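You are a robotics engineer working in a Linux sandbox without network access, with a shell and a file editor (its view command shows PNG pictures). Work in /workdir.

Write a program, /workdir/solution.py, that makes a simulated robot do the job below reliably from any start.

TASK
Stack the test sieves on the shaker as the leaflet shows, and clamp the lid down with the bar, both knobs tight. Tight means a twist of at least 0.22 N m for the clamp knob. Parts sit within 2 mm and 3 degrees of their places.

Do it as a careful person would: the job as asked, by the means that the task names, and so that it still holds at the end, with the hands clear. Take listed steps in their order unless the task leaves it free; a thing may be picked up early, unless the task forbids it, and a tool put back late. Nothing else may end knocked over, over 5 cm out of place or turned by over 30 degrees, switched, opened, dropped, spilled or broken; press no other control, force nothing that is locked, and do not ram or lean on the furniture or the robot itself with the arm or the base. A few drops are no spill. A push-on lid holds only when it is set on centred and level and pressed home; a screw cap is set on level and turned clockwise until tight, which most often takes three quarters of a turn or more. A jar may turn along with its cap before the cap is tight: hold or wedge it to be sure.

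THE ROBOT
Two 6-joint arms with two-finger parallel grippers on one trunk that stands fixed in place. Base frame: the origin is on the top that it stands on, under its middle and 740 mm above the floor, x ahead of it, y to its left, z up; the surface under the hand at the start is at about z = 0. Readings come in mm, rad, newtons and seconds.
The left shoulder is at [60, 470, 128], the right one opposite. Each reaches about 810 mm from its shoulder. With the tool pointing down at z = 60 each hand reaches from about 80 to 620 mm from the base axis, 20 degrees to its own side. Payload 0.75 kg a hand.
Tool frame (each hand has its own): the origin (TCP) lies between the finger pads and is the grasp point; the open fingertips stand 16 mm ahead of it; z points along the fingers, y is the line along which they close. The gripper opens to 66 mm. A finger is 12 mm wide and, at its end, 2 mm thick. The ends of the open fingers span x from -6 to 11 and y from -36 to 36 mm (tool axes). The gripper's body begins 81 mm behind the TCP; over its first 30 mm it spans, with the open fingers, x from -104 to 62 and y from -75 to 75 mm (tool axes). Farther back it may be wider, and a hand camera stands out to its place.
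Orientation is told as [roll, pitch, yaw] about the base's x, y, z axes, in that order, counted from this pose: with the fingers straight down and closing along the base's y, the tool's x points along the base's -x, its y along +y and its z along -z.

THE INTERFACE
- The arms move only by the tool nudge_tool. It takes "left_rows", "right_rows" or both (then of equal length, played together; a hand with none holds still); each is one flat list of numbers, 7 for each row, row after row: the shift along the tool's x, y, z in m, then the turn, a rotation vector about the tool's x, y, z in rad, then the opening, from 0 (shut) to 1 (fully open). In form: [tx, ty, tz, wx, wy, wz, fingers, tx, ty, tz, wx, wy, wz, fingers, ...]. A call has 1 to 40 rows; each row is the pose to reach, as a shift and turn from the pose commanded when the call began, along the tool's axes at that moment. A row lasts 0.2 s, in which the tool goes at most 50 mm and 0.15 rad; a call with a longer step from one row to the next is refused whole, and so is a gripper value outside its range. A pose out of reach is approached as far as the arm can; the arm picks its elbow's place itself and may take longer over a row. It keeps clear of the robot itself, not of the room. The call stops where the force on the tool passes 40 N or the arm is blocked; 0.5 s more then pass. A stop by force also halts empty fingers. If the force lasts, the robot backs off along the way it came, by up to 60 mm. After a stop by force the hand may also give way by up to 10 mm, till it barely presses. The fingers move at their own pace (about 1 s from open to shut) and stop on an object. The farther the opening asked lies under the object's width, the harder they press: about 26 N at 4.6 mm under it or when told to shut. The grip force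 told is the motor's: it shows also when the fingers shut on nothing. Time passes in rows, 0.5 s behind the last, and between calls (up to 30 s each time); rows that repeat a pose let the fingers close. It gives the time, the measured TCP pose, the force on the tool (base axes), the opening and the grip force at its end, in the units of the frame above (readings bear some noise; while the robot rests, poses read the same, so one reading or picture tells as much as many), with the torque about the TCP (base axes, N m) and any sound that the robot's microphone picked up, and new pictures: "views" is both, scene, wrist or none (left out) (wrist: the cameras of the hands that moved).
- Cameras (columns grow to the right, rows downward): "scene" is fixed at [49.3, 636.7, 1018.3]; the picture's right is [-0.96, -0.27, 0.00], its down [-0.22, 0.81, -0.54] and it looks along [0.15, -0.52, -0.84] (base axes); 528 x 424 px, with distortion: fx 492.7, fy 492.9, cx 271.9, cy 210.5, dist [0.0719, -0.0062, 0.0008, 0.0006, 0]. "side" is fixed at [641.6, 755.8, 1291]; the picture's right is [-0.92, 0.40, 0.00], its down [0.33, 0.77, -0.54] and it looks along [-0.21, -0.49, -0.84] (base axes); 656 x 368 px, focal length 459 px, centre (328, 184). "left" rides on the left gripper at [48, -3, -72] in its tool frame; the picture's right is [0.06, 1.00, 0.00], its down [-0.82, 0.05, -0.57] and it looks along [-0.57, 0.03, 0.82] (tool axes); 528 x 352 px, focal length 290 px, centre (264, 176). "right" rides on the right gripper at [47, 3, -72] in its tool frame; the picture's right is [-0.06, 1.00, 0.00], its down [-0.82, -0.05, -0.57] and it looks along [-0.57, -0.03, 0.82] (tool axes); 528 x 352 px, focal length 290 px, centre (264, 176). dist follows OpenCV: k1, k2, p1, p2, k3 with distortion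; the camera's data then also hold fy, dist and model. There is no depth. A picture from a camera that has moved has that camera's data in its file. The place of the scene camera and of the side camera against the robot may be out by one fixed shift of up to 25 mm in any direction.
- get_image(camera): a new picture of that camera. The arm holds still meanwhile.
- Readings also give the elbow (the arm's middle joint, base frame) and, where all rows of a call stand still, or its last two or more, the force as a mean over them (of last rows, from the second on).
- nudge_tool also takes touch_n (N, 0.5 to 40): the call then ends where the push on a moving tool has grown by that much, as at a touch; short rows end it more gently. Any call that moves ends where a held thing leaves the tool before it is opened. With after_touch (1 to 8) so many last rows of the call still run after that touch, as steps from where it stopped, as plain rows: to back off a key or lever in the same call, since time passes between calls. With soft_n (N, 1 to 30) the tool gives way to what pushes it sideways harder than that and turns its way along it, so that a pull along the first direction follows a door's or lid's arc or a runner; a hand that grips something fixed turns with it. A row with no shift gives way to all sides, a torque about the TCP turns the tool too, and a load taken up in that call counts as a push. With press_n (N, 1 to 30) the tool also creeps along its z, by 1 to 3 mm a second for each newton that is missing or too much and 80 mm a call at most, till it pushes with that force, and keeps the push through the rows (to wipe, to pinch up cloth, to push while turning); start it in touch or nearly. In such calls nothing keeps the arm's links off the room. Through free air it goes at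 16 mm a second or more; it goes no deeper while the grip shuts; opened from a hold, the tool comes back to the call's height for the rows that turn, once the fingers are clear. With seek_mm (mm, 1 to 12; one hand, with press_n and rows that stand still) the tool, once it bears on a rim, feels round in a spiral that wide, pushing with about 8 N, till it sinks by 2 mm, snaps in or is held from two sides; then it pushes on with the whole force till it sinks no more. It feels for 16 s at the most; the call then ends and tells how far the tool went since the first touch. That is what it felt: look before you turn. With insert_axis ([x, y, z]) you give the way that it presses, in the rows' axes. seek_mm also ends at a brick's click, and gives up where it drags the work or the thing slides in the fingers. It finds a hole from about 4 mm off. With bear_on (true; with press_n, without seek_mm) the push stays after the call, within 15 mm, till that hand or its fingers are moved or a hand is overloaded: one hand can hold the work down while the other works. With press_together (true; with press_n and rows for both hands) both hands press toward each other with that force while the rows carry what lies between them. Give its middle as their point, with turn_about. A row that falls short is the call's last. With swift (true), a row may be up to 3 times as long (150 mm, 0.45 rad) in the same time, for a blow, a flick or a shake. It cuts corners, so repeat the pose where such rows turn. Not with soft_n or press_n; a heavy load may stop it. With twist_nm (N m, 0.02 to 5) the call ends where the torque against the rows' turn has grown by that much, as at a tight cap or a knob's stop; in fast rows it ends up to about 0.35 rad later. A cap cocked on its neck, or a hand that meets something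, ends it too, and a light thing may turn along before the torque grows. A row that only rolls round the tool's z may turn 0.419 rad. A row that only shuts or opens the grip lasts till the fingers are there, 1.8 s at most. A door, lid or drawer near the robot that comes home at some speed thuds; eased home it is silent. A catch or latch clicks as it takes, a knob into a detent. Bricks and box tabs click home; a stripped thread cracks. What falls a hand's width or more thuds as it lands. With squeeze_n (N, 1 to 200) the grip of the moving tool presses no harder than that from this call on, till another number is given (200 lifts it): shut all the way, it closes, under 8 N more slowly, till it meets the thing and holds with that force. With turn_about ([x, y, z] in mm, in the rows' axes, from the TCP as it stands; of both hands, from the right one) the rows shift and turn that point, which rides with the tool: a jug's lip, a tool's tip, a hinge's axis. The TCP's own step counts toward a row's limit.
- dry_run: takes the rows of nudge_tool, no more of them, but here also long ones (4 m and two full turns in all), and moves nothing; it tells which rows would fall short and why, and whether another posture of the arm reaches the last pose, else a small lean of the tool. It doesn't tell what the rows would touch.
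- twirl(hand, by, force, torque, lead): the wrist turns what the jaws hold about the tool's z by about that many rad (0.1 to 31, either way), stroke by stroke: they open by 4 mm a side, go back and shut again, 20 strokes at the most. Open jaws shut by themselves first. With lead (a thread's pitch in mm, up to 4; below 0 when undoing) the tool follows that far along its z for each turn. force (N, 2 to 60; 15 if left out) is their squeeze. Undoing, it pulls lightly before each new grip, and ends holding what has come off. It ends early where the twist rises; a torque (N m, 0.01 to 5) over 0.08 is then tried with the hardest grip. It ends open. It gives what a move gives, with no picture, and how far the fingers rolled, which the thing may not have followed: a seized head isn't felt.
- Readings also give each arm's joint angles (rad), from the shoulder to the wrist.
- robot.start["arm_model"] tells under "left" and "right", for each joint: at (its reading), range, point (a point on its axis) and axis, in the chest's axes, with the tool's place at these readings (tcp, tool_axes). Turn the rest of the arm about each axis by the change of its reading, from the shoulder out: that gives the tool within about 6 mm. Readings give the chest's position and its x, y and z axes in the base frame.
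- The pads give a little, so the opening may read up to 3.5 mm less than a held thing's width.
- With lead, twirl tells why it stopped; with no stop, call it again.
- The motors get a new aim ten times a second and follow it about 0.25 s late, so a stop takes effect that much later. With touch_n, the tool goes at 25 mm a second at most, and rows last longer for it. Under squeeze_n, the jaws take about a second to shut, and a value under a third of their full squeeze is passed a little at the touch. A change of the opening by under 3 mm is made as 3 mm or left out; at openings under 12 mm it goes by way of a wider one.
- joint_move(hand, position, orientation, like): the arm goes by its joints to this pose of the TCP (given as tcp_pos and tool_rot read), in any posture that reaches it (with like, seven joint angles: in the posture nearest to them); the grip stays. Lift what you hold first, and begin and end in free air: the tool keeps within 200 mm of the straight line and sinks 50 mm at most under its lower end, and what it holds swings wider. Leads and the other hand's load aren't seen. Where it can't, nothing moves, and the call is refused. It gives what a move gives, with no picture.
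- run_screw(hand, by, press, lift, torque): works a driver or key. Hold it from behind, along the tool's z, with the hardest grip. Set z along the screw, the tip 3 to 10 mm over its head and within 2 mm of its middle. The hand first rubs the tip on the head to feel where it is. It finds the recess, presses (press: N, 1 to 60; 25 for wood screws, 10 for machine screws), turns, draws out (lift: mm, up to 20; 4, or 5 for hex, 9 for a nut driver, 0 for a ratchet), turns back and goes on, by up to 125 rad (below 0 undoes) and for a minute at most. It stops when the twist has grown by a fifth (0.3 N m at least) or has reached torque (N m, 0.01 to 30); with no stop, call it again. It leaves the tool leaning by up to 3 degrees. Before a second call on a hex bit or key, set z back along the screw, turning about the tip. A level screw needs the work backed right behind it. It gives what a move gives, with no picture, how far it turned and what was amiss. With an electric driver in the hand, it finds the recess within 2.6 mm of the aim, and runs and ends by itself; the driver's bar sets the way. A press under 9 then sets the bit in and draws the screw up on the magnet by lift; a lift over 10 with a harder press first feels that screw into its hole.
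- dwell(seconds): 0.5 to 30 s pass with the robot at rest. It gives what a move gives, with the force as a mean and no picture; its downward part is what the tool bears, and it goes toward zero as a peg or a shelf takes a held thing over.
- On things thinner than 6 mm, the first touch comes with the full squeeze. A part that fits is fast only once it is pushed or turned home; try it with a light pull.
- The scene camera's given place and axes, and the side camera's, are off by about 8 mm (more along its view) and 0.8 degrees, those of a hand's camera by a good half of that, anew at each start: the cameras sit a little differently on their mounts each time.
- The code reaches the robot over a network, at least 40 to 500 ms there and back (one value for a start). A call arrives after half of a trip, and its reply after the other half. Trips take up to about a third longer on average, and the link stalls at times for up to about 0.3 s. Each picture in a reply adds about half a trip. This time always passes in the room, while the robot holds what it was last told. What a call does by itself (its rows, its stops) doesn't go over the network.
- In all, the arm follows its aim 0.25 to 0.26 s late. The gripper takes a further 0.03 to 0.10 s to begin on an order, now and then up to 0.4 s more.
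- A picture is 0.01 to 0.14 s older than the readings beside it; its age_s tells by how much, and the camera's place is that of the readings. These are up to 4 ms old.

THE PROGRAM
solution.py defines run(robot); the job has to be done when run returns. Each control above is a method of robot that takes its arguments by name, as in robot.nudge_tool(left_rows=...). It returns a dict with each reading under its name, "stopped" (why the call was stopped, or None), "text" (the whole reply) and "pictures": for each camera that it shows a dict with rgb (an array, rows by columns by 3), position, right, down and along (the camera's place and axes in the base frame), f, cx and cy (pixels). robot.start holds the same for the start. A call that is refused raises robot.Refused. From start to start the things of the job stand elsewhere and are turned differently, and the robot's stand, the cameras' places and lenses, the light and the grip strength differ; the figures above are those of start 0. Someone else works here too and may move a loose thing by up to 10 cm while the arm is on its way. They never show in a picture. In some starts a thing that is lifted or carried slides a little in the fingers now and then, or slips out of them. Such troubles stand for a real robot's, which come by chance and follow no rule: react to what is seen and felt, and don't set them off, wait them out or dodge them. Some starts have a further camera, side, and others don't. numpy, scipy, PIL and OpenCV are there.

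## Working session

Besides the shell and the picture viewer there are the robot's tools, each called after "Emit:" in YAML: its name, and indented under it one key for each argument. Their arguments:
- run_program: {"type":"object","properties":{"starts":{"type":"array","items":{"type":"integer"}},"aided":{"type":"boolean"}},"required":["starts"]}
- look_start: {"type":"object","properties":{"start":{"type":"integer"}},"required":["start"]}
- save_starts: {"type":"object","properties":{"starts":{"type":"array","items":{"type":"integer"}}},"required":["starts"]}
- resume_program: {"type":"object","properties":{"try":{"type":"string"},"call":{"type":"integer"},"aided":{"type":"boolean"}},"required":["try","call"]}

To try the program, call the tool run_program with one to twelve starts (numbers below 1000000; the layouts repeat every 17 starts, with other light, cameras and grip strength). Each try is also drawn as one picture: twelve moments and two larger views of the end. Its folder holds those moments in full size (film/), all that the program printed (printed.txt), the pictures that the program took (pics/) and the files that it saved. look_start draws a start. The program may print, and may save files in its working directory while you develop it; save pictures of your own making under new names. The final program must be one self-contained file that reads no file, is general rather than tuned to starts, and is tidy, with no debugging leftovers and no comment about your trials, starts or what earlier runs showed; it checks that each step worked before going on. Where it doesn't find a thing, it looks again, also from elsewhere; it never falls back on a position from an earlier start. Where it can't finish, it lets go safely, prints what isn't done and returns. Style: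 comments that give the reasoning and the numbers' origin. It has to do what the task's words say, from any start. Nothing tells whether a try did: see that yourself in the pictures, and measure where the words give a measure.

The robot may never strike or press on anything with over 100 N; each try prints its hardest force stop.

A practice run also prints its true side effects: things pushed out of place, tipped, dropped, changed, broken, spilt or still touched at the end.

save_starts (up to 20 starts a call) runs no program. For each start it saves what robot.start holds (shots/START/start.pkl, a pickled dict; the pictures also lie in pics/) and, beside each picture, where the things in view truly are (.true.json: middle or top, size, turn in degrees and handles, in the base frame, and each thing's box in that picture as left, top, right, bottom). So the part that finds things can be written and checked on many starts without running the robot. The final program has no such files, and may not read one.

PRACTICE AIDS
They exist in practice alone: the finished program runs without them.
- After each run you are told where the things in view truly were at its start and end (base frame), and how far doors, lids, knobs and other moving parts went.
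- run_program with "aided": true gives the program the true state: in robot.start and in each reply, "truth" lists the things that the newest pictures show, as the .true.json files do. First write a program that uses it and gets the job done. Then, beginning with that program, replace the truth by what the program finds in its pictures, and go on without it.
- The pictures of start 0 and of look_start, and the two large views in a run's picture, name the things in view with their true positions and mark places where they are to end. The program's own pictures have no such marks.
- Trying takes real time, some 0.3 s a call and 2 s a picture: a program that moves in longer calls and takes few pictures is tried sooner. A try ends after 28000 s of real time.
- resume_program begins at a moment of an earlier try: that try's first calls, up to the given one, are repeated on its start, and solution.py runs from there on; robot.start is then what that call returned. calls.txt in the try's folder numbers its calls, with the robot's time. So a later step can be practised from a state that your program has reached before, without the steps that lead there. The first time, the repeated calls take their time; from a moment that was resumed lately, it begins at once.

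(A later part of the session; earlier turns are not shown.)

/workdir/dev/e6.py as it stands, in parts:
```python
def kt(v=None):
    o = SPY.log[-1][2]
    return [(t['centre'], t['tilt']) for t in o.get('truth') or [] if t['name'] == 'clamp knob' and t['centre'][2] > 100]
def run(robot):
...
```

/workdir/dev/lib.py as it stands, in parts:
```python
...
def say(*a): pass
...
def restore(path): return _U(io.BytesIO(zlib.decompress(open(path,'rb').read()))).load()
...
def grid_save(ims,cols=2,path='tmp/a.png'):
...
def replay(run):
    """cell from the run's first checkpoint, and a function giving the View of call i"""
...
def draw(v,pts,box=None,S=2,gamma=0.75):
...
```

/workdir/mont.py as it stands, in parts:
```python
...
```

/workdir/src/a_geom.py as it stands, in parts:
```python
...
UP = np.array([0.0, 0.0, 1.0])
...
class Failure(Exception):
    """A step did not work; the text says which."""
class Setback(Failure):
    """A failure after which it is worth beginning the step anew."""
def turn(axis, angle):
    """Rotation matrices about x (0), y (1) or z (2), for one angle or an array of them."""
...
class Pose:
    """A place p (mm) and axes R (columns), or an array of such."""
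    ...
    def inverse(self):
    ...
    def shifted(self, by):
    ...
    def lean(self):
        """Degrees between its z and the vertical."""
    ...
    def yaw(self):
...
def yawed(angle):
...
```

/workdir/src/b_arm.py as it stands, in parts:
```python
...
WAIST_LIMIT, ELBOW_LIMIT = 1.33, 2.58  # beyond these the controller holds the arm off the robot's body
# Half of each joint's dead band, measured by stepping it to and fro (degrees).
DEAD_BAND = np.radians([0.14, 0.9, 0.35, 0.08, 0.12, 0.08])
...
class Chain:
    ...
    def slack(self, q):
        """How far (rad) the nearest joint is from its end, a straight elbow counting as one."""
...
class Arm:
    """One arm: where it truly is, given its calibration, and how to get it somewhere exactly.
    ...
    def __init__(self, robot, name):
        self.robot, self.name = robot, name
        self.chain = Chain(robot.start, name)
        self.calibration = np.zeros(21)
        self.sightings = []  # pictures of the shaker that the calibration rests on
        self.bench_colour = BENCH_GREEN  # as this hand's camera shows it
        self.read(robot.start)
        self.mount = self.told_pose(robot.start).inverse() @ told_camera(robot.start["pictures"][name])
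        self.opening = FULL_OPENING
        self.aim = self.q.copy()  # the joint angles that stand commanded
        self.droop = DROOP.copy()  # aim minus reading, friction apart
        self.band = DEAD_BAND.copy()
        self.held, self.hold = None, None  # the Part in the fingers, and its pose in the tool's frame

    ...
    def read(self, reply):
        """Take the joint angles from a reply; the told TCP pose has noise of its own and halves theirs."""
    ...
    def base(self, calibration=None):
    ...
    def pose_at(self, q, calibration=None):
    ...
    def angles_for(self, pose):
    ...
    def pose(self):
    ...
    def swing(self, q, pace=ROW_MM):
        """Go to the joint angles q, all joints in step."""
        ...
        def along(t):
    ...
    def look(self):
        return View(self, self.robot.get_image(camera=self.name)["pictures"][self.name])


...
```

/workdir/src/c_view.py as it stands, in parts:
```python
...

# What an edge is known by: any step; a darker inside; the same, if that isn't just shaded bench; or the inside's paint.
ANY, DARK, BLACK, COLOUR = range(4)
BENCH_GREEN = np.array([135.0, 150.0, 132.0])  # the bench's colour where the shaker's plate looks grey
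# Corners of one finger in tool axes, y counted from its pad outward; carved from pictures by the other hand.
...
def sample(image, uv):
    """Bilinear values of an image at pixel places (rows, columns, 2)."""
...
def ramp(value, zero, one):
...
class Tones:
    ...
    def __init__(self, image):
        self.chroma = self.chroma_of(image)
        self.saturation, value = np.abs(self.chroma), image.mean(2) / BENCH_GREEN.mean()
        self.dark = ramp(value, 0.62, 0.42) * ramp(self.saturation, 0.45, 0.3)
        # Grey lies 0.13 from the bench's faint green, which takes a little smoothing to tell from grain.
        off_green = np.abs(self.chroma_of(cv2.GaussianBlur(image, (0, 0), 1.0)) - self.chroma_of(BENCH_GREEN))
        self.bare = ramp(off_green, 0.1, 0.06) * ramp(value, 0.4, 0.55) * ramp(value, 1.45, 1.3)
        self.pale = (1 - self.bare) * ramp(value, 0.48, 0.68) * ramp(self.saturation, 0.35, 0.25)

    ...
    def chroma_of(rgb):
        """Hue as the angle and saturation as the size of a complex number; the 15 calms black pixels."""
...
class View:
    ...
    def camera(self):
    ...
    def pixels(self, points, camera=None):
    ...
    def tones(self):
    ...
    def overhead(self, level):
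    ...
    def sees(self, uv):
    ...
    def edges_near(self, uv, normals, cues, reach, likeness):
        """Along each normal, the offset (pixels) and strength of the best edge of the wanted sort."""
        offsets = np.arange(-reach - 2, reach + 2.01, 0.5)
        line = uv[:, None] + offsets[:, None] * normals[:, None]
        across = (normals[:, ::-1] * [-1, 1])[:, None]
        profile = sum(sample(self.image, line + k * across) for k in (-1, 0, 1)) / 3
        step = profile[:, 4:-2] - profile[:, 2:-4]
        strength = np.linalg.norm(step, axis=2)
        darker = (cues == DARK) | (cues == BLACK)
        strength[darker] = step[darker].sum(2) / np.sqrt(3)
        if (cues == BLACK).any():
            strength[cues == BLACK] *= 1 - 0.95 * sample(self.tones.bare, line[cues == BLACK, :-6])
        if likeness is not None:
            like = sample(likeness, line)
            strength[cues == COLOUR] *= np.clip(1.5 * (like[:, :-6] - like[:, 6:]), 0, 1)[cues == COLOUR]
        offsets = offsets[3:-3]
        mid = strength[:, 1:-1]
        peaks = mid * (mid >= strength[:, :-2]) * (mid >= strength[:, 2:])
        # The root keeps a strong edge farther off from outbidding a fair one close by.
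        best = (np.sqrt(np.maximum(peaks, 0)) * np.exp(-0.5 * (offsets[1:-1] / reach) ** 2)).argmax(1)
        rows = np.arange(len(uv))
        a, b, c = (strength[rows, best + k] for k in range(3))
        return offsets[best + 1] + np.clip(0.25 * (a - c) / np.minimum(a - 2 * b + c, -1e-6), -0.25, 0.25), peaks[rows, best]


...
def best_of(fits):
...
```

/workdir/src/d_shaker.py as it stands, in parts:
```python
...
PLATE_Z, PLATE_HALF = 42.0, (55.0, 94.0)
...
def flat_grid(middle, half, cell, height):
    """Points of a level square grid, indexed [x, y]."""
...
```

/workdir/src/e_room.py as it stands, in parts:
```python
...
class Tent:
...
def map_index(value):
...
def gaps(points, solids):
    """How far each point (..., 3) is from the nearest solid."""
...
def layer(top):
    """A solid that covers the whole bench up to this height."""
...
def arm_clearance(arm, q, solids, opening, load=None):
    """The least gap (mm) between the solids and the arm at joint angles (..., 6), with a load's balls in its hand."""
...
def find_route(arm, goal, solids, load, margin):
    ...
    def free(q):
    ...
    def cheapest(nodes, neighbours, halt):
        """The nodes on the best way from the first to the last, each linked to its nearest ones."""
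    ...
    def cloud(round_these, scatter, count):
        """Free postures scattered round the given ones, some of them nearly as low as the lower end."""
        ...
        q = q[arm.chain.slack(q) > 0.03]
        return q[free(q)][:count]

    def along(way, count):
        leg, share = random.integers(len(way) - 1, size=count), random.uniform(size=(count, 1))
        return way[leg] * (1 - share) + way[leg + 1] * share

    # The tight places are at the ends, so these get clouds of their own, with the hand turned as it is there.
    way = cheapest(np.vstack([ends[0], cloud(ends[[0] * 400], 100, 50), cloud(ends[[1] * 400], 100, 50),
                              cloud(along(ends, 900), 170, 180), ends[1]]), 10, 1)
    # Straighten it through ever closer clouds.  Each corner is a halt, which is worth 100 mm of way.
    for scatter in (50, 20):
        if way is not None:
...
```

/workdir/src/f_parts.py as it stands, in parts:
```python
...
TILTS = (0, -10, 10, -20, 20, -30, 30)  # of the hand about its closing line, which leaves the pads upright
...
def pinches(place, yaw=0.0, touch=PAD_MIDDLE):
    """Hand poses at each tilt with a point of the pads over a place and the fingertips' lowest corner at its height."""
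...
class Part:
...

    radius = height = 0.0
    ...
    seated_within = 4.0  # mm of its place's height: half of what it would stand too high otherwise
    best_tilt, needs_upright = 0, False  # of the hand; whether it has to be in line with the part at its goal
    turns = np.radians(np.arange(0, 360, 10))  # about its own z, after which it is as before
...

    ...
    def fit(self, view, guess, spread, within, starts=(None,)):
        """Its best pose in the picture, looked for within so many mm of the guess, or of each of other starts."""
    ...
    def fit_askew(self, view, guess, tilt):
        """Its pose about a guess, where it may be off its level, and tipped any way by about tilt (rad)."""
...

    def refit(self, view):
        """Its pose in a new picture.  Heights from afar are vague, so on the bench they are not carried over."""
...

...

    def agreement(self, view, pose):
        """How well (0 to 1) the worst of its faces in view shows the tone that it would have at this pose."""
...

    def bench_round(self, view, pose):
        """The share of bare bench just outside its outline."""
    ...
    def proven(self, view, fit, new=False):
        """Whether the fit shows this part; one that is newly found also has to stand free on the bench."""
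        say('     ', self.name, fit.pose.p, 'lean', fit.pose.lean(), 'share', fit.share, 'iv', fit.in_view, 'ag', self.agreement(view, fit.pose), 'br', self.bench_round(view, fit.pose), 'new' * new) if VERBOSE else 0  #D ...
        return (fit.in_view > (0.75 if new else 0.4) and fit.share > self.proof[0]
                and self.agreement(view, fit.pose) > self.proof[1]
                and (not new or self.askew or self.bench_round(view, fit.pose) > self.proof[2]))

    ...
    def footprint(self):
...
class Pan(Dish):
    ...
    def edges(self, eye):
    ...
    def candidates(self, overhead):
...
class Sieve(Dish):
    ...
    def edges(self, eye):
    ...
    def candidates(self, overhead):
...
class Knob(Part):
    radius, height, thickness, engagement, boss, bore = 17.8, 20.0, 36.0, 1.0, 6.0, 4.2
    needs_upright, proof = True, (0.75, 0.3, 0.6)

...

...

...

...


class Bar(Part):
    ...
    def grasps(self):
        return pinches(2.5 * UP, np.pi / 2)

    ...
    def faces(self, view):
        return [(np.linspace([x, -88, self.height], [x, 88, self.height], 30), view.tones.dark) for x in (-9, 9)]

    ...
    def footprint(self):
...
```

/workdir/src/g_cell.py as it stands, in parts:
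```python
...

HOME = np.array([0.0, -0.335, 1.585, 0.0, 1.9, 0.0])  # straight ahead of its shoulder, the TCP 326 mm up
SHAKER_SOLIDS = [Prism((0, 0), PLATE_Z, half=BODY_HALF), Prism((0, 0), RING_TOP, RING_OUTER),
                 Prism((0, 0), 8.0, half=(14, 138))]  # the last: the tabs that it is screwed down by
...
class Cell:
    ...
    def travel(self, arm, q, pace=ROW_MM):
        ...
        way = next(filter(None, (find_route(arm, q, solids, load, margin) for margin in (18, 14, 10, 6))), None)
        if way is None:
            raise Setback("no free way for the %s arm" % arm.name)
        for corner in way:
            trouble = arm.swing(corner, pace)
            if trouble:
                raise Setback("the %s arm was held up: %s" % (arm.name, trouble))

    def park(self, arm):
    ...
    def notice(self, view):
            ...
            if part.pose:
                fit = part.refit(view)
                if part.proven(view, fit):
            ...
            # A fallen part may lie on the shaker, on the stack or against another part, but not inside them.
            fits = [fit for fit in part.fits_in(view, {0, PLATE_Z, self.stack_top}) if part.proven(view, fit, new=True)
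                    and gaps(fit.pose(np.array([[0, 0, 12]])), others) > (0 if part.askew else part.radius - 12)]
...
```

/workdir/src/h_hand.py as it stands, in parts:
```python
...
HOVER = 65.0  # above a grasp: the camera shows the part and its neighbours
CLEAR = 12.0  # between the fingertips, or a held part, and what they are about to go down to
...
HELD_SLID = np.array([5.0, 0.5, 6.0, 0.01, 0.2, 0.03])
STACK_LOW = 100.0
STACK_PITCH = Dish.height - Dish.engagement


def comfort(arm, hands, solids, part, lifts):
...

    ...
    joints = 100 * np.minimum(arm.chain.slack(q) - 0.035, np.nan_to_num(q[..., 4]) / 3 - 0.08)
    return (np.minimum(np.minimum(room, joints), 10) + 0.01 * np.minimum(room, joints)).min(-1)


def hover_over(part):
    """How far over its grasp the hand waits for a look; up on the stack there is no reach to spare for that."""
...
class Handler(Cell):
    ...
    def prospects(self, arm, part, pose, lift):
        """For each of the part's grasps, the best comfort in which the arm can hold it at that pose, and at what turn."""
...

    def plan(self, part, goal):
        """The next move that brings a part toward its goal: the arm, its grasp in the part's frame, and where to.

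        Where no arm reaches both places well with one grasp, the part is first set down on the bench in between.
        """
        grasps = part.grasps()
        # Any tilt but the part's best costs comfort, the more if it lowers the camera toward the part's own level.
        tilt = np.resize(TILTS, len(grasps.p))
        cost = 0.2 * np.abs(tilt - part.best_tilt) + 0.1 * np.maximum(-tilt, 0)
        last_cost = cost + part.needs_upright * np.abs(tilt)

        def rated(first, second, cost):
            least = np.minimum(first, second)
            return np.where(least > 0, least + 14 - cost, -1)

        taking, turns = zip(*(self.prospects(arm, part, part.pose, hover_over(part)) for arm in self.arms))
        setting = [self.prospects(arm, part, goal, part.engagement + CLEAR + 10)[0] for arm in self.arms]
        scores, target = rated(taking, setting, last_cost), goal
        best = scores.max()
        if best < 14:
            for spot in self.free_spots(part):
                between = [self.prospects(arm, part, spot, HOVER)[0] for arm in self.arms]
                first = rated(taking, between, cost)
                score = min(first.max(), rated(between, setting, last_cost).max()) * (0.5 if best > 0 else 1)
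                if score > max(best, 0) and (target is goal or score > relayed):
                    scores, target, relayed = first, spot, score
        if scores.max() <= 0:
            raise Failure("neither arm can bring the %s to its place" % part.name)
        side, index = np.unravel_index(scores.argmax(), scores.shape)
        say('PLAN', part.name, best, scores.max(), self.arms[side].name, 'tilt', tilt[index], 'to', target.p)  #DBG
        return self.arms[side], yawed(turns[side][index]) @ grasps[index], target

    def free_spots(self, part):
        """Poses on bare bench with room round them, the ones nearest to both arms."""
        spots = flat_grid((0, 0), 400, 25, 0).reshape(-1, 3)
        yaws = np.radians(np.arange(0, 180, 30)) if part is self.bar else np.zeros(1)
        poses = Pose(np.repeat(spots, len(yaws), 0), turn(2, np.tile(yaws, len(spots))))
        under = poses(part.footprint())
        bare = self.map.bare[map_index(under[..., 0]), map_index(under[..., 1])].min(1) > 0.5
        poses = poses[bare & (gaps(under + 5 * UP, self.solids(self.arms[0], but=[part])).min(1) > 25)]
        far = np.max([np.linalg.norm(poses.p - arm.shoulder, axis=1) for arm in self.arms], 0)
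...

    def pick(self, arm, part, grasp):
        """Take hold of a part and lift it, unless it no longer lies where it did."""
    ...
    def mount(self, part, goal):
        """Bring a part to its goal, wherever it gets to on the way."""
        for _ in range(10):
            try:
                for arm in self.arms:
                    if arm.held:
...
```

View /workdir/tmp/a.png

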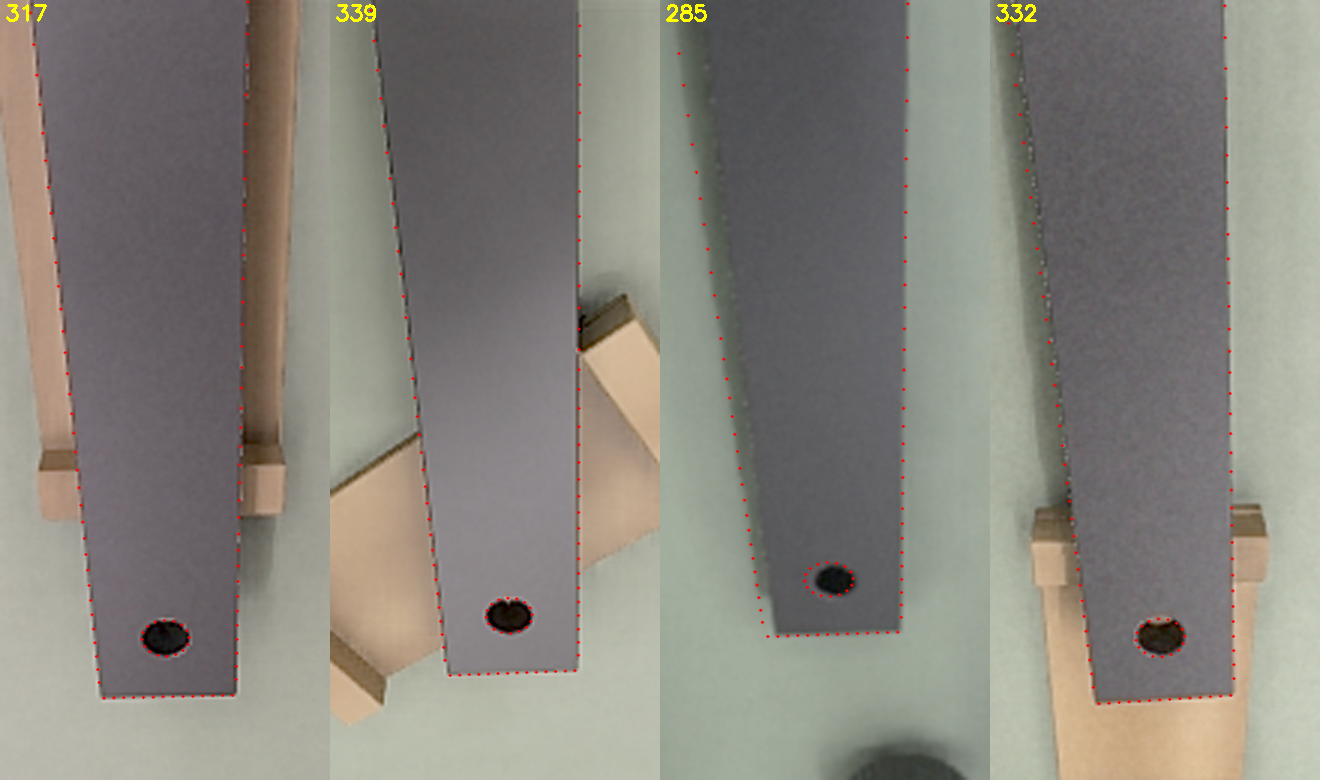

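```bash
cd /workdir; for s in 1 4; do grep -vE '^\[[0-9]+\]       ' runs/023_start$s/say.txt | grep -B5 -A9 "SETBACK.*slipped" | cut -c1-150; echo; done; grep -vE '^\[[0-9]+\]       ' runs/023_start3/say.txt | grep -B4 -A3 "SETBACK.*blue" | cut -c1-150;  grep -vE '^\[[0-9]+\]       ' runs/023_start4/say.txt | grep -m1 -B16 -A6 "SETBACK no free" | cut -c1-190
```

```text
[139]    width 3.1 27.4
[141]   hold  [82. 84.] w 3.1 [-0.57  0.07  0.33 -0.21 -1.04 -1.96] share 0.82
[141]   bring 10.11 [0.81 0.76 0.89 0.55 1.55 1.52]
[141]    route 18 [[-139, -317, 74], [55, -172, 78], [121, -51, 137], [68, 4, 151], [31, 24, 131]]
[142]    !! nudge_tool stopped in row 10 (right hand): the held thing left the tool; the commanded pose is now the measured one []
[142] SETBACK the yellow sieve slipped out of the fingers
[145]    found yellow sieve [ -13.72 -236.43   -2.28] 5.55
[145] PLAN yellow sieve 24.13 24.13 right tilt 20 to [ 0.  0. 82.]
[148]   pick yellow sieve [ 2.22 -0.47  1.98  1.85 -5.17 -0.  ] [ -11.5  -236.9    -0.31]
[151]    at [-1.28 -0.15  0.08 -0.02  0.15  0.32]
[152]   pick yellow sieve [ 0.31  0.32 -0.11  0.58 -1.36 -0.  ] [ -11.19 -236.58   -0.41]
[154]    at [-0.77  0.01 -0.05 -0.03  0.13 -0.26]
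[155]    width 3.1 27.5
[157]   hold  [70. 72.] w 3.1 [ 0.09  0.32  0.09 -0.25  0.44 -0.81] share 0.84
[157]   bring 10.13 [ 1.16  0.44  1.37 -0.21  1.06 -2.39]

[209]    at [ 0.93 -0.16  1.51 -0.12 -0.15  0.09]
[210]   pick green sieve [ 0.25 -0.52  0.57  0.03 -0.09 -0.  ] [-52.58 410.77   0.02]
[211]    at [ 0.87 -0.18 -0.25  0.03 -0.18  0.28]
[212]    width 3.0 26.8
[213]    !! nudge_tool stopped in row 6 (left hand): the held thing left the tool; the commanded pose is now the measured one []
[213] SETBACK the green sieve slipped out of the fingers
[216]    found green sieve [-51.28 405.06 -14.7 ] 0.35
[216] PLAN green sieve 24.1 24.1 left tilt 20 to [  0.   0. 142.]
[219]   pick green sieve [-0.12  4.02  9.39 -3.25  0.36 -0.01] [-51.4  409.08  -5.31]
[221]    at [ 0.82 -0.57  0.38 -0.07 -0.01  0.06]
[222]   pick green sieve [-1.25  0.94  4.59  2.24  0.58 -0.  ] [-52.65 410.02  -0.72]
[223]    at [-0.22 -0.22  0.52  0.08  0.18 -0.03]
[224]    width 2.7 27.3
[226]   hold  [63. 60.] w 2.7 [-0.39 -0.09  0.34  0.03  0.29 -0.8 ] share 0.69
[226]   bring 10.1 [1.09 0.67 0.77 0.19 1.43 2.63]

[157]   pick blue sieve [-0.75 -1.69  0.9   0.05 -0.09 -0.  ] [244.38 391.38   0.34]
[160]    at [-1.43 -0.22 -0.16 -0.15  0.32  0.12]
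[161]    gone blue sieve
[161]   pick blue sieve None None
[161] SETBACK the blue sieve is not where it was
[164]    found blue sieve [183.19 445.43  -1.73] 0.15
[164] PLAN blue sieve 24.14 24.14 left tilt 20 to [  0.   0. 102.]
[167]   pick blue sieve [-0.63  0.88  2.17 -0.07 -0.16  0.  ] [182.55 446.31   0.44]
[503]   pick knob [-1.56 -0.08 -0.28 -0.01  0.02 -0.  ] [147.22  36.86  -0.93]
[505]    at [-0.91  0.22 -1.65  0.27  0.07 -0.04]
[506]   pick knob [-0.12 -0.02  0.22  0.02 -0.01  0.  ] [147.1   36.84  -0.71]
[509]    at [-1.23  0.46 -2.4   0.29  0.39  0.04]
[510]    width 35.0 26.9
[512]   hold  [49. 50.] w 35.0 [-0.27  0.02  0.11  0.02  0.17  0.05] share 0.85
[512]   bring 10.15 [0.94 0.3  2.   0.76 0.71 1.61]
[512]    route 18 [[144, 43, 51], [82, 161, 80], [-98, 155, 33]]
[515]   hold  [52. 52.] w 35.0 [ 0.06  0.04 -0.11  0.03 -0.06  0.08] share 0.95
[518]    over [0.32 0.08 6.29] down [ 0.02 -0.3   0.85 -0.26 -0.17  0.1 ]
[521]   inspect knob [-0.04  0.05 -0.29  1.    0.49  0.  ] share 1.0 scores 89.78 89.19
[521] PLAN knob 14.07 14.07 right tilt 0 to [  0. -78. 228.]
[523]    route 18 False
[523]    route 14 False
[523]    route 10 False
[523]    route 6 False
[523] SETBACK no free way for the right arm
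[523] PLAN knob 14.07 14.07 right tilt 0 to [  0. -78. 228.]
[524]    route 18 False
[524]    route 14 False
[524]    route 10 False
[524]    route 6 False
[524] SETBACK no free way for the right arm
```

```bash
cd /workdir; ls runs/023_start4/*.z | tail -12 | tr '\n' ' '; cat > tmp/r1.py <<'E'
exec(open('dev/lib.py').read())
f=sorted(glob.glob('runs/023_start4/ckpt_*.z'),key=lambda s:int(s.split('_')[-1][:-2]))[-1]
c=restore(f); k=[k for k in c.knobs if not k.placed][0]; print(f,k.pose.p)
arm,grasp,t=c.plan(k,Pose([0,-78,228])); q=arm.angles_for((k.pose@grasp).shifted(65*UP))
print(arm.name,arm.q,q,arm.chain.slack(q),arm.shoulder,arm.pose.p)
solids=[s for s in c.solids(arm) if s.top>30]+[layer(27)]
for s in solids: print(type(s).__name__,getattr(s,'place',None),s.top,[round(float(arm_clearance(arm,x,[s],arm.width)),1) for x in (arm.q,q)])
for t in np.linspace(0,1,21):
    x=arm.q+t*(q-arm.q); print(round(t,2),arm.pose_at(x).p.round(),round(float(arm_clearance(arm,x,solids,arm.width)),1),end=' | ')
E
python tmp/r1.py
```

```text
runs/023_start4/ckpt_128.z runs/023_start4/ckpt_153.z runs/023_start4/ckpt_177.z runs/023_start4/ckpt_203.z runs/023_start4/ckpt_238.z runs/023_start4/ckpt_264.z runs/023_start4/ckpt_286.z runs/023_start4/ckpt_313.z runs/023_start4/ckpt_342.z runs/023_start4/ckpt_498.z runs/023_start4/ckpt_531.z runs/023_start4/ckpt_82.z runs/023_start4/ckpt_531.z [-100.  150.    0.]
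right [-0.03 -0.33  1.6   0.02  1.89 -0.58] [ 1.29  0.89  0.63 -0.09  1.63  1.45] 0.03571021886952375 [-269.51 -393.39  127.1 ] [ -25.96 -387.41  324.01]
Prism [-318.19625809797, 78.0307033961136, -0.12962823156753084] 1000.0 [409.5, 127.4]
Prism [-318.19625809797, 78.0307033961136, -0.12962823156753084] 70.0 [514.3, 148.7]
Prism [-26.054725205774048, 553.07613992859, 327.52057643632594] 1000.0 [765.8, 254.5]
Prism [-279.20909499363916, 550.4367282654367, 129.1634316960257] 160.0 [875.4, 303.1]
Prism [-269.5132477816325, -393.38596216882627, 127.09576991743793] 160.0 [217.4, 193.0]
Prism [0.0, 0.0] 42.0 [364.8, 43.1]
Prism [0.0, 0.0] 48.3 [411.1, 111.3]
Prism [0.0, -78.0] 228.0 [287.1, 124.1]
Prism [0.0, 78.0] 228.0 [431.2, 24.0]
Patches None 265.0 [435.7, 531.4]
Tent None 265.0 [317.8, 263.0]
Prism [0.0, 0.0, 55.5] 69.0 [401.6, 105.1]
Prism [0.0, 0.0, 75.5] 89.0 [389.8, 95.4]
Prism [0.0, 0.0, 95.5] 109.0 [378.8, 87.7]
Prism [0.0, 0.0, 115.5] 129.0 [368.5, 83.6]
Prism [0.0, 0.0, 135.5] 149.0 [359.0, 80.9]
Prism [0.0, 0.0, 155.5] 169.0 [350.4, 72.6]
Prism [0.0, 0.0, 175.5] 189.0 [342.7, 68.2]
Prism [0.0, 0.0, 195.0] 208.0 [335.7, 67.9]
Prism [0.0, 0.0, 208.0] 220.0 [279.6, 14.0]
Prism [0.0, 78.0, 230.0] 240.0 [417.0, 13.1]
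Prism [0.0, 0.0] 27.0 [278.0, 44.5]
0.0 [ -26. -387.  324.] 217.4 | 0.05 [  -7. -372.  322.] 232.0 | 0.1 [  11. -354.  319.] 232.9 | 0.15 [  27. -334.  315.] 223.9 | 0.2 [  42. -311.  310.] 201.0 | 0.25 [  55. -286.  304.] 176.9 | 0.3 [  65. -260.  296.] 152.0 | 0.35 [  74. -231.  288.] 126.5 | 0.4 [  79. -201.  278.] 101.2 | 0.45 [  82. -170.  267.] 76.7 | 0.5 [  81. -138.  255.] 57.5 | 0.55 [  77. -106.  243.] 48.9 | 0.6 [ 70. -73. 229.] 32.6 | 0.65 [ 60. -41. 214.] 7.7 | 0.7 [ 46.  -9. 198.] -2.8 | 0.75 [ 29.  22. 182.] -23.3 | 0.8 [  9.  52. 164.] -31.9 | 0.85 [-14.  80. 146.] -23.7 | 0.9 [-40. 106. 128.] -7.4 | 0.95 [-69. 129. 108.] -4.4 | 1.0 [-100.  150.   88.] 13.1 | 
```

```bash
cd /workdir; python - <<'E'
p='src/c_view.py'; s=open(p).read()
s=s.replace('''# What an edge is known by: any step; a darker inside; the same, if that isn't just shaded bench; or the inside's paint.''','''# What an edge is known by: any step; a darker inside; a darker or less green one, which no shadow has; or the inside's paint.''')
s=s.replace('''        off_green = np.abs(self.chroma_of(cv2.GaussianBlur(image, (0, 0), 1.0)) - self.chroma_of(BENCH_GREEN))
''','''        smooth = cv2.GaussianBlur(image, (0, 0), 1.0)
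        off_green = np.abs(self.chroma_of(smooth) - self.chroma_of(BENCH_GREEN))
        # However deep a shadow, the bench in it keeps 13 % more green than blue; the black parts have less than blue.
        self.green = ramp((smooth[..., 1] + 5) / (smooth[..., 2] + 5), 0.96, 1.1)
''')
s=s.replace('''            strength[cues == BLACK] *= 1 - 0.95 * sample(self.tones.bare, line[cues == BLACK, :-6])
''','''            green = sample(self.tones.green, line[cues == BLACK])
            strength[cues == BLACK] *= 1 - 0.95 * green[:, :-6]
            strength[cues == BLACK] += 20 * (green[:, 6:] - green[:, :-6]).clip(0)
''')
open(p,'w').write(s)

p='src/f_parts.py'; s=open(p).read()
a=s.index("    def refit(self, view):"); b=s.index("    def agreement(self")
s=s[:a]+'''    def fit_lying(self, view, guess):
        """Its pose about a guess: on the bench or, if it may be askew and that fits clearly better, tipped."""
        # Heights from afar are vague, so they are not carried over.
        lying = Pose(guess.p * [1, 1, 0] + self.lies_at * UP, turn(2, guess.yaw()))
        starts = [guess] + [lying.shifted(by * UP) for by in {-self.lies_at, self.lies_at}]
        flat = best_of(self.fit(view, lying, self.spread, within, starts) for within in (3, 9))
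        tipped = self.askew and self.fit_askew(view, guess, 0.15)
        return tipped if tipped and tipped.score > 1.15 * flat.score else flat

    def fits_in(self, view, levels):
        """Its poses wherever the picture shows something like it: on the bench or, if it fell, at any of the levels."""
        levels = [level for level in levels if level < view.camera.p[2] - 80 and self.askew]
        return [self.fit_lying(view, guess) for level in {0, *levels} for guess in self.candidates(view.overhead(level))]

'''+s[b:]
s=s.replace('''        """Whether the fit shows this part; one that is newly found also has to stand free on the bench."""''','''        """Whether the fit shows this part.  Less will do where it is expected; elsewhere it also has to stand free."""''')
s=s.replace('''        return (fit.in_view > (0.75 if new else 0.4) and fit.share > self.proof[0]
                and self.agreement(view, fit.pose) > self.proof[1]
                and (not new or self.askew or self.bench_round(view, fit.pose) > self.proof[2]))''','''        in_view, share, agreement, bench = (0.75, *self.proof) if new else (0.4, 0.8 * self.proof[0], 0.7 * self.proof[1], -1)
        return (fit.in_view > in_view and fit.share > share and self.agreement(view, fit.pose) > agreement
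                and (self.askew or self.bench_round(view, fit.pose) > bench))''')
s=s.replace('''        return [(np.linspace([x, -88, self.height], [x, 88, self.height], 30), view.tones.dark) for x in (-9, 9)]''','''        # Where a lamp shines on it, it is pale, though not green.  Its ends show whether it has been pushed lengthwise.
        tone = np.maximum(view.tones.dark, 0.6 * (1 - view.tones.green))
        lines = [((x, -88), (x, 88)) for x in (-9, 9)] + [((-9, y), (9, y)) for y in (-89, 89)]
        return [(np.linspace([*first, self.height], [*last, self.height], 30), tone) for first, last in lines]''')
s=s.replace('''        return pinches(2.5 * UP, np.pi / 2)''','''        # Off the bench its height is less sure, but there is room for the fingertips to go deeper.
        return pinches((2.5 if self.pose.p[2] < 4 else 0.5) * UP, np.pi / 2)''')
s=s.replace("    best_tilt, needs_upright = 0, False  # of the hand; whether it has to be in line with the part at its goal","    best_tilt = 0  # of the hand that holds it")
s=s.replace("    needs_upright, proof = True, (0.75, 0.3, 0.6)","    proof = (0.75, 0.3, 0.6)")
open(p,'w').write(s)

p='src/g_cell.py'; s=open(p).read()
s=s.replace("fit = part.refit(view)","fit = part.fit_lying(view, part.pose)")
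s=s.replace("{0, PLATE_Z, self.stack_top}","(PLATE_Z, self.stack_top)")
s=s.replace('''        if way is None:
            raise Setback("no free way for the %s arm" % arm.name)
        for corner in way:
            trouble = arm.swing(corner, pace)
            if trouble:
                raise Setback("the %s arm was held up: %s" % (arm.name, trouble))
''','''        trouble = "there is no free way" if way is None else next(filter(None, (arm.swing(each, pace) for each in way)), None)
        if trouble:
            arm.shunned.append(q)
            raise Setback("the %s arm was held up: %s" % (arm.name, trouble))
''')
s=s.replace('''HOME = np.array([0.0, -0.335, 1.585, 0.0, 1.9, 0.0])  # straight ahead of its shoulder, the TCP 326 mm up
''','')
open(p,'w').write(s)

p='src/b_arm.py'; s=open(p).read()
s=s.replace('''# Half of each joint's dead band''','''HOME = np.array([0.0, -0.335, 1.585, 0.0, 1.9, 0.0])  # straight ahead of its shoulder, the TCP 326 mm up
# Half of each joint's dead band''')
s=s.replace('''        self.held, self.hold = None, None  # the Part''','''        self.shunned = []  # postures that it lately failed to get to, or to work from
        self.held, self.hold = None, None  # the Part''')
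open(p,'w').write(s)

p='src/e_room.py'; s=open(p).read()
s=s.replace('''    way = cheapest(np.vstack([ends[0], cloud(ends[[0] * 400], 100, 50), cloud(ends[[1] * 400], 100, 50),
                              cloud(along(ends, 900), 170, 180), ends[1]]), 10, 1)''','''    # Another lies along the long way round: draw in, turn at the waist, and stretch out again.
    drawn_in = np.vstack([ends[0], np.where([1, 0, 0, 0, 0, 1], ends, HOME), ends[1]])
    way = cheapest(np.vstack([ends[0], cloud(ends[[0] * 400], 100, 50), cloud(ends[[1] * 400], 100, 50),
                              cloud(along(ends, 900), 170, 150), cloud(along(drawn_in, 400), 40, 80), ends[1]]), 10, 1)''')
open(p,'w').write(s)

p='src/h_hand.py'; s=open(p).read()
s=s.replace('''    return (np.minimum(np.minimum(room, joints), 10) + 0.01 * np.minimum(room, joints)).min(-1)''','''    for posture in arm.shunned:
        joints[np.abs(q - posture).max(-1) < 0.25] = -10
    return (np.minimum(np.minimum(room, joints), 10) + 0.01 * np.minimum(room, joints)).min(-1)''')
a=s.index("    def plan(self, part, goal):"); b=s.index("    def pick(self")
s=s[:a]+'''    def plan(self, part, goal):
        """The next move that brings a part toward its goal: the arm, its grasp in the part's frame, and where to.

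        Where no arm reaches both places well with one grasp, the part is set down on the bench in between, once or twice.
        """
        grasps = part.grasps()
        # Any tilt but the part's best costs comfort, the more if it lowers the camera toward the part's own level.
        tilt = np.resize(TILTS, len(grasps.p))
        cost = 0.2 * np.abs(tilt - part.best_tilt) + 0.1 * np.maximum(-tilt, 0)

        def rated(first, second):
            """The worth of a move, by arm and grasp, from the comfort at its two ends; 0 if it can't be made."""
            least = np.minimum(first, second)
            return np.where(least > 0, least + 14 - cost, 0)

        taking, turns = zip(*(self.prospects(arm, part, part.pose, hover_over(part)) for arm in self.arms))
        setting = np.array([self.prospects(arm, part, goal, part.engagement + CLEAR + 10)[0] for arm in self.arms])
        scores, target = rated(taking, setting), goal
        best = scores.max()  #DBG
        spots = self.free_spots(part) if scores.max() < 24 * RELAY_WORTH else []
        if spots:
            between = np.array([[self.prospects(arm, part, spot, HOVER)[0] for arm in self.arms] for spot in spots])
            onward = rated(between, setting).max((1, 2))
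            onward = np.maximum(onward, RELAY_WORTH * np.minimum(rated(between[:, None], between).max((2, 3)), onward).max(1))
            first = rated(taking, between)
            worth = RELAY_WORTH * np.minimum(first.max((1, 2)), onward)
            if worth.max() > scores.max():
                chosen = (worth + 0.01 * first.max((1, 2))).argmax()
                scores, target = first[chosen], spots[chosen]
        if scores.max() <= 0:
            raise Failure("neither arm can bring the %s to its place" % part.name)
        side, index = np.unravel_index(scores.argmax(), scores.shape)
        say('PLAN', part.name, best, scores.max(), self.arms[side].name, 'tilt', tilt[index], 'to', target.p)  #DBG
        return self.arms[side], yawed(turns[side][index]) @ grasps[index], target

    def free_spots(self, part):
        """Poses on bare bench with room round them: those nearest to both arms, and some close before each arm."""
        spots = flat_grid((0, 0), 400, 25, 0).reshape(-1, 3)
        yaws = np.radians(np.arange(0, 180, 30)) if part is self.bar else np.zeros(1)
        poses = Pose(np.repeat(spots, len(yaws), 0), turn(2, np.tile(yaws, len(spots))))
        under = poses(part.footprint())
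        bare = self.map.bare[map_index(under[..., 0]), map_index(under[..., 1])].min(1) > 0.5
        poses = poses[bare & (gaps(under + 5 * UP, self.solids(self.arms[0], but=[part])).min(1) > 25)]
        shared = np.argsort(np.max([np.linalg.norm(poses.p - arm.shoulder, axis=1) for arm in self.arms], 0))
        own = [np.argsort(np.linalg.norm(poses.p - arm.pose_at(HOME).p * [1, 0.7, 0], axis=1)) for arm in self.arms]
        return [poses[index] for index in {*shared[:60 * len(yaws)], *np.ravel([each[:8 * len(yaws)] for each in own])}]

'''+s[b:]
s=s.replace('''STACK_LOW = 100.0
''','''STACK_LOW = 100.0
RELAY_WORTH = 0.65  # so an easy way with a stop on the bench beats only a direct one with under 2 mm to spare
''')
s=s.replace('''        """Bring a part to its goal, wherever it gets to on the way."""
''','''        """Bring a part to its goal, wherever it gets to on the way."""
        for arm in self.arms:
            arm.shunned = []
''')
open(p,'w').write(s)
E
cat >> dev/lib.py <<'E'
Arm.shunned=[]
E
cat > tmp/t_bar.py <<'E'
exec(open('dev/lib.py').read())
# all views of the loose bar: fit from near the truth, compare
out=[]
for run in sys.argv[1:]:
    c,L,N,view=replay(run); base=c.arms[0].base(); sh=(c.arms[0].base().p+c.arms[1].base().p)/2*[1,1,0]; rows=[]
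    for i,(n,k,o) in enumerate(L):
        if n!='get_image' or i<12: continue
        t=[t for t in o.get('truth') or [] if t['name']=='clamp bar']
        if not t or t[0]['centre'][2]>22: continue
        t=t[0]; v=view(i)
        g=Pose(np.array(t['centre'])+sh+[1.5,-1.5,-6], turn(2,np.radians(t['yaw']+90)))
        if v.sees(v.pixels(g(c.bar.footprint()))).mean()<0.4: continue
        f=c.bar.fit_lying(v,g); d=np.linalg.norm(v.camera.p-g.p)
        if f.in_view<0.4: continue
        rows.append('   %d d%3.0f dz%5.1f lean%4.1f/%d sh%.2f iv%.2f ag%.2f'%(i,d,f.pose.p[2]-g.p[2],f.pose.lean(),t['tilt'],f.share,f.in_view,c.bar.agreement(v,f.pose)))
        out.append((d,f.pose.p[2]-g.p[2],f.share,c.bar.agreement(v,f.pose)))
    near=[r for r in rows if int(r.split(' d')[1][:3])<220]
    print(run); print('\n'.join(near[:3]))
o=np.array(out)
for m in (o[:,0]<220,o[:,0]>=220): print(m.sum(),'dz',np.percentile(o[m,1],[0,10,50,90,100]),'share',np.percentile(o[m,2],[0,10,50]),'ag',np.percentile(o[m,3],[0,10,50]))
E
python tmp/t_bar.py 021_start0 021_start2 023_start1 023_start3 023_start4 023_start5 023_start6 023_start7 023_start8 023_start9; python tmp/r1.py | head -2
```

```text
021_start0
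   290 d167 dz -2.8 lean 0.7/0 sh0.98 iv0.70 ag0.98
   293 d126 dz -0.8 lean 0.5/0 sh0.97 iv0.66 ag0.95
021_start2
   277 d183 dz -0.7 lean 1.5/0 sh1.00 iv0.79 ag0.88
   281 d134 dz -0.2 lean 1.2/0 sh1.00 iv0.69 ag0.89
023_start1
   304 d171 dz  0.9 lean 0.4/0 sh1.00 iv0.66 ag0.60
   306 d131 dz  0.6 lean 0.1/0 sh1.00 iv0.66 ag0.60
023_start3
   317 d158 dz -0.8 lean 0.7/0 sh0.95 iv0.62 ag1.00
   323 d158 dz -0.5 lean 1.0/0 sh0.98 iv0.62 ag0.97
   329 d159 dz -0.5 lean 0.7/0 sh0.96 iv0.62 ag0.86
023_start4
   291 d168 dz  3.0 lean 0.2/2 sh0.99 iv0.62 ag0.61
   294 d127 dz  2.5 lean 1.0/2 sh0.98 iv0.63 ag0.60
023_start5
   289 d177 dz -1.3 lean 0.3/0 sh1.00 iv0.84 ag1.00
   293 d140 dz -0.9 lean 0.8/0 sh1.00 iv0.61 ag1.00
   309 d165 dz -0.0 lean 1.0/0 sh1.00 iv0.69 ag0.97
023_start6
   339 d166 dz  2.9 lean 1.4/2 sh0.97 iv0.62 ag0.60
   345 d170 dz  2.2 lean 1.2/2 sh0.98 iv0.62 ag0.60
   351 d169 dz  3.2 lean 1.1/2 sh0.98 iv0.62 ag0.60
023_start7
   307 d162 dz  1.3 lean 0.5/0 sh1.00 iv0.63 ag0.60
   311 d119 dz  1.0 lean 0.2/0 sh1.00 iv0.62 ag0.82
   328 d146 dz -0.2 lean 1.1/0 sh1.00 iv0.62 ag0.99
023_start8
   285 d166 dz -1.9 lean 6.3/5 sh0.98 iv0.62 ag1.00
   287 d137 dz -1.6 lean 5.9/5 sh0.99 iv0.65 ag1.00
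   332 d155 dz -1.9 lean 6.6/5 sh0.98 iv0.61 ag1.00
023_start9
   208 d219 dz-28.7 lean13.1/5 sh0.94 iv0.50 ag1.00
   332 d161 dz  0.8 lean 2.5/5 sh0.92 iv0.62 ag0.85
   340 d158 dz  0.6 lean 2.5/5 sh0.96 iv0.61 ag0.93
57 dz [-28.66  -1.78   0.57   2.94   3.3 ] share [0.92 0.94 0.98] ag [0.6  0.6  0.87]
166 dz [-26.56 -19.84  -6.3    0.83   8.14] share [0.04 0.64 0.93] ag [0.   0.52 1.  ]
runs/023_start4/ckpt_531.z [-100.  150.    0.]
right [-0.03 -0.33  1.6   0.02  1.89 -0.58] [1.23 0.94 0.55 0.09 1.7  1.41] 0.09829313808678641 [-269.51 -393.39  127.1 ] [ -25.96 -387.41  324.01]
```

```bash
cd /workdir; python - <<'E'
p='src/c_view.py'; s=open(p).read()
a=s.index("        if (cues == BLACK).any():"); b=s.index("        if likeness is not None:")
s=s[:a]+'''        if (cues == BLACK).any():
            black, inward = line[cues == BLACK], normals[cues == BLACK, None]
            green = sample(self.tones.green, black)
            strength[cues == BLACK] *= 1 - 0.95 * sample(self.tones.green, black[:, 3:-3] - PAR[0] * inward)
            # Against a deep shadow, only the colour changes.
            strength[cues == BLACK] += PAR[1] * (green[:, 6:] - green[:, :-6]).clip(0) * sample(self.tones.dark, black[:, 3:-3] + PAR[2] * inward)
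'''+s[b:]
s=s.replace("ANY, DARK, BLACK, COLOUR = range(4)","ANY, DARK, BLACK, COLOUR = range(4)\nPAR = [2.5, 20, 1.5]")
open(p,'w').write(s)
E
cat > tmp/t_bar.py <<'E'
exec(open('dev/lib.py').read())
D=[]
for run in '021_start0 021_start2 023_start1 023_start3 023_start4 023_start5 023_start6 023_start7 023_start8 023_start9'.split():
    c,L,N,view=replay(run); sh=(c.arms[0].base().p+c.arms[1].base().p)/2*[1,1,0]; cnt={}
    for i,(n,k,o) in enumerate(L):
        if n!='get_image' or i<12: continue
        for name,part in (('clamp bar',c.bar),('clamp knob',c.knobs[0])):
          for t in [t for t in o.get('truth') or [] if t['name']==name and t['centre'][2]<22]:
            v=view(i); g=Pose(np.array(t['centre'])+sh+[1.5,-1.5,-part.height/2], turn(2,np.radians(t['yaw']+90)))
            d=np.linalg.norm(v.camera.p-g.p); key=(name,d<220)
            if v.sees(v.pixels(g(part.footprint()))).mean()<(0.5 if d<220 else 0.95) or cnt.get(key,0)>=3: continue
            cnt[key]=cnt.get(key,0)+1; v.tones; v.rgb=None; D.append((key,part,v,g))
    del L,N,view
for par in eval(sys.argv[1]):
    PAR[:]=par; print(par)
    R={}
    for key,part,v,g in D:
        f=part.fit_lying(v,g); R.setdefault(key,[]).append((f.pose.p[2]-g.p[2],f.share,part.agreement(v,f.pose)))
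    for key,r in sorted(R.items()):
        r=np.array(r); print('  ',key,len(r),'dz',np.percentile(r[:,0],[0,10,50,90,100]).round(1),'share',np.percentile(r[:,1],[0,10,50]),'ag',np.percentile(r[:,2],[0,10]))
E
python tmp/t_bar.py "[[2.5,20,1.5],[2,20,1.5],[3,20,1.5],[2.5,30,2.5],[2.5,12,1.5],[2.5,0,1.5]]"
```

```text
[2.5, 20, 1.5]
   ('clamp bar', np.False_) 30 dz [-25.3 -14.   -4.1  -0.5   0.8] share [0.27 0.61 0.93] ag [0.   0.17]
   ('clamp bar', np.True_) 26 dz [-3.1 -2.2  0.6  3.3  3.9] share [0.91 0.94 0.99] ag [0.6 0.6]
   ('clamp knob', np.False_) 30 dz [-1.1 -1.1 -0.7 -0.4 -0.2] share [0.5  0.61 0.75] ag [0.12 0.32]
   ('clamp knob', np.True_) 19 dz [-1.5 -1.  -0.3  0.   0.3] share [0.   0.16 0.6 ] ag [0.  0.4]
[2, 20, 1.5]
   ('clamp bar', np.False_) 30 dz [-25.3 -14.6  -4.7  -0.7   0.9] share [0.28 0.52 0.9 ] ag [0.   0.18]
   ('clamp bar', np.True_) 26 dz [-3.4 -2.9  0.2  3.   3.7] share [0.91 0.94 0.99] ag [0.6 0.6]
   ('clamp knob', np.False_) 30 dz [-1.1 -1.  -0.7 -0.3 -0.1] share [0.45 0.57 0.66] ag [0.12 0.32]
   ('clamp knob', np.True_) 19 dz [-1.6 -1.2 -0.4  0.   0.3] share [0.   0.15 0.55] ag [0.  0.4]
[3, 20, 1.5]
   ('clamp bar', np.False_) 30 dz [-25.2 -10.2  -3.8  -0.3   0.7] share [0.4  0.73 0.95] ag [0.  0.2]
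   ('clamp bar', np.True_) 26 dz [-3.  -2.   0.8  3.4  4. ] share [0.93 0.94 0.99] ag [0.6 0.6]
   ('clamp knob', np.False_) 30 dz [-1.2 -1.1 -0.8 -0.6 -0.3] share [0.52 0.68 1.  ] ag [0.12 0.33]
   ('clamp knob', np.True_) 19 dz [-1.2 -0.9 -0.1  0.1  0.3] share [0.   0.13 0.63] ag [0.  0.4]
[2.5, 30, 2.5]
   ('clamp bar', np.False_) 30 dz [-20.6 -13.6  -7.1  -0.5   0.8] share [0.27 0.61 0.95] ag [0.   0.17]
   ('clamp bar', np.True_) 26 dz [-4.3 -3.8  0.5  3.4  3.9] share [0.88 0.93 0.98] ag [0.6 0.6]
   ('clamp knob', np.False_) 30 dz [-1.2 -1.1 -0.8 -0.4 -0.2] share [0.52 0.6  0.88] ag [0.12 0.32]
   ('clamp knob', np.True_) 19 dz [-1.4 -0.8 -0.1  0.3  0.8] share [0.   0.14 0.68] ag [0.   0.37]
[2.5, 12, 1.5]
   ('clamp bar', np.False_) 30 dz [-14.8  -9.9  -4.   -0.5   0.8] share [0.27 0.62 0.95] ag [0.   0.17]
   ('clamp bar', np.True_) 26 dz [-2.1 -1.1  0.8  3.4  3.9] share [0.81 0.88 0.98] ag [0.6 0.6]
   ('clamp knob', np.False_) 30 dz [-1.2 -1.1 -0.8 -0.4 -0.2] share [0.5  0.61 0.85] ag [0.12 0.32]
   ('clamp knob', np.True_) 19 dz [-1.4 -0.9 -0.2  0.   0. ] share [0.   0.13 0.57] ag [0.   0.78]
[2.5, 0, 1.5]
   ('clamp bar', np.False_) 30 dz [-17.2  -9.5  -3.5  -0.5   0.8] share [0.27 0.61 0.97] ag [0.   0.17]
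   ('clamp bar', np.True_) 26 dz [-1.5 -0.6  1.   3.6  3.8] share [0.74 0.76 0.95] ag [0.6 0.6]
   ('clamp knob', np.False_) 30 dz [-1.2 -1.1 -0.8 -0.5 -0.2] share [0.52 0.63 0.92] ag [0.12 0.32]
   ('clamp knob', np.True_) 19 dz [-1.4 -0.8 -0.2  0.   0. ] share [0.   0.19 0.58] ag [0.   0.87]
```

```bash
cd /workdir; cat > tmp/v1.py <<'E'
exec(open('dev/lib.py').read())
ims=[]
for run in ('023_start1','023_start4','023_start5','023_start7','021_start0','021_start2'):
    c,L,N,view=replay(run); sh=(c.arms[0].base().p+c.arms[1].base().p)/2*[1,1,0]
    i=[int(l.split(']')[0][1:]) for l in open(f'runs/{run}/say.txt') if 'pick knob' in l][0]
    v=view(i); t=min([t for t in v.truth if t['name']=='clamp knob'],key=lambda t:np.linalg.norm(np.array(t['centre'])+sh-v.camera.p))
    g=Pose(np.array(t['centre'])+sh-10*UP); k=c.knobs[0]; f=k.fit_lying(v,g); u=v.pixels(g.p+10*UP).astype(int)
    im=v.image*(BENCH_GREEN/v.arm.bench_colour); col=im[u[1]-15:u[1]-8,u[0]-20:u[0]+20].mean((0,1))
    print(run,i,f.share,col,(col[1]+5)/(col[2]+5))
    box=(u[0]-55,u[1]-55,110,110); a=draw(v,f.pose(k.edges(f.pose.inverse()(v.camera.p[None])[0]).points),box,S=2,gamma=0.55)
    v.rgb=np.uint8(255*np.dstack([v.tones.green]*3)); ims+=[a,draw(v,np.zeros((0,3)),box,S=2,gamma=1)]
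grid_save(ims,6)
E
python tmp/v1.py
```

```text
023_start1 330 0.9 [52.05 51.77 53.08] 0.9774615380412296
023_start4 317 1.0 [51.7  51.48 53.73] 0.9616589821310921
023_start5 327 0.9666666666666667 [61.06 62.39 62.67] 0.9958635859243952
023_start7 357 0.84375 [47.79 47.12 49.64] 0.9539344968515785
021_start0 316 0.8229166666666666 [53.43 53.71 55.66] 0.9679270174598187
021_start2 300 0.7604166666666666 [47.62 46.95 48.72] 0.9670787377629991
```

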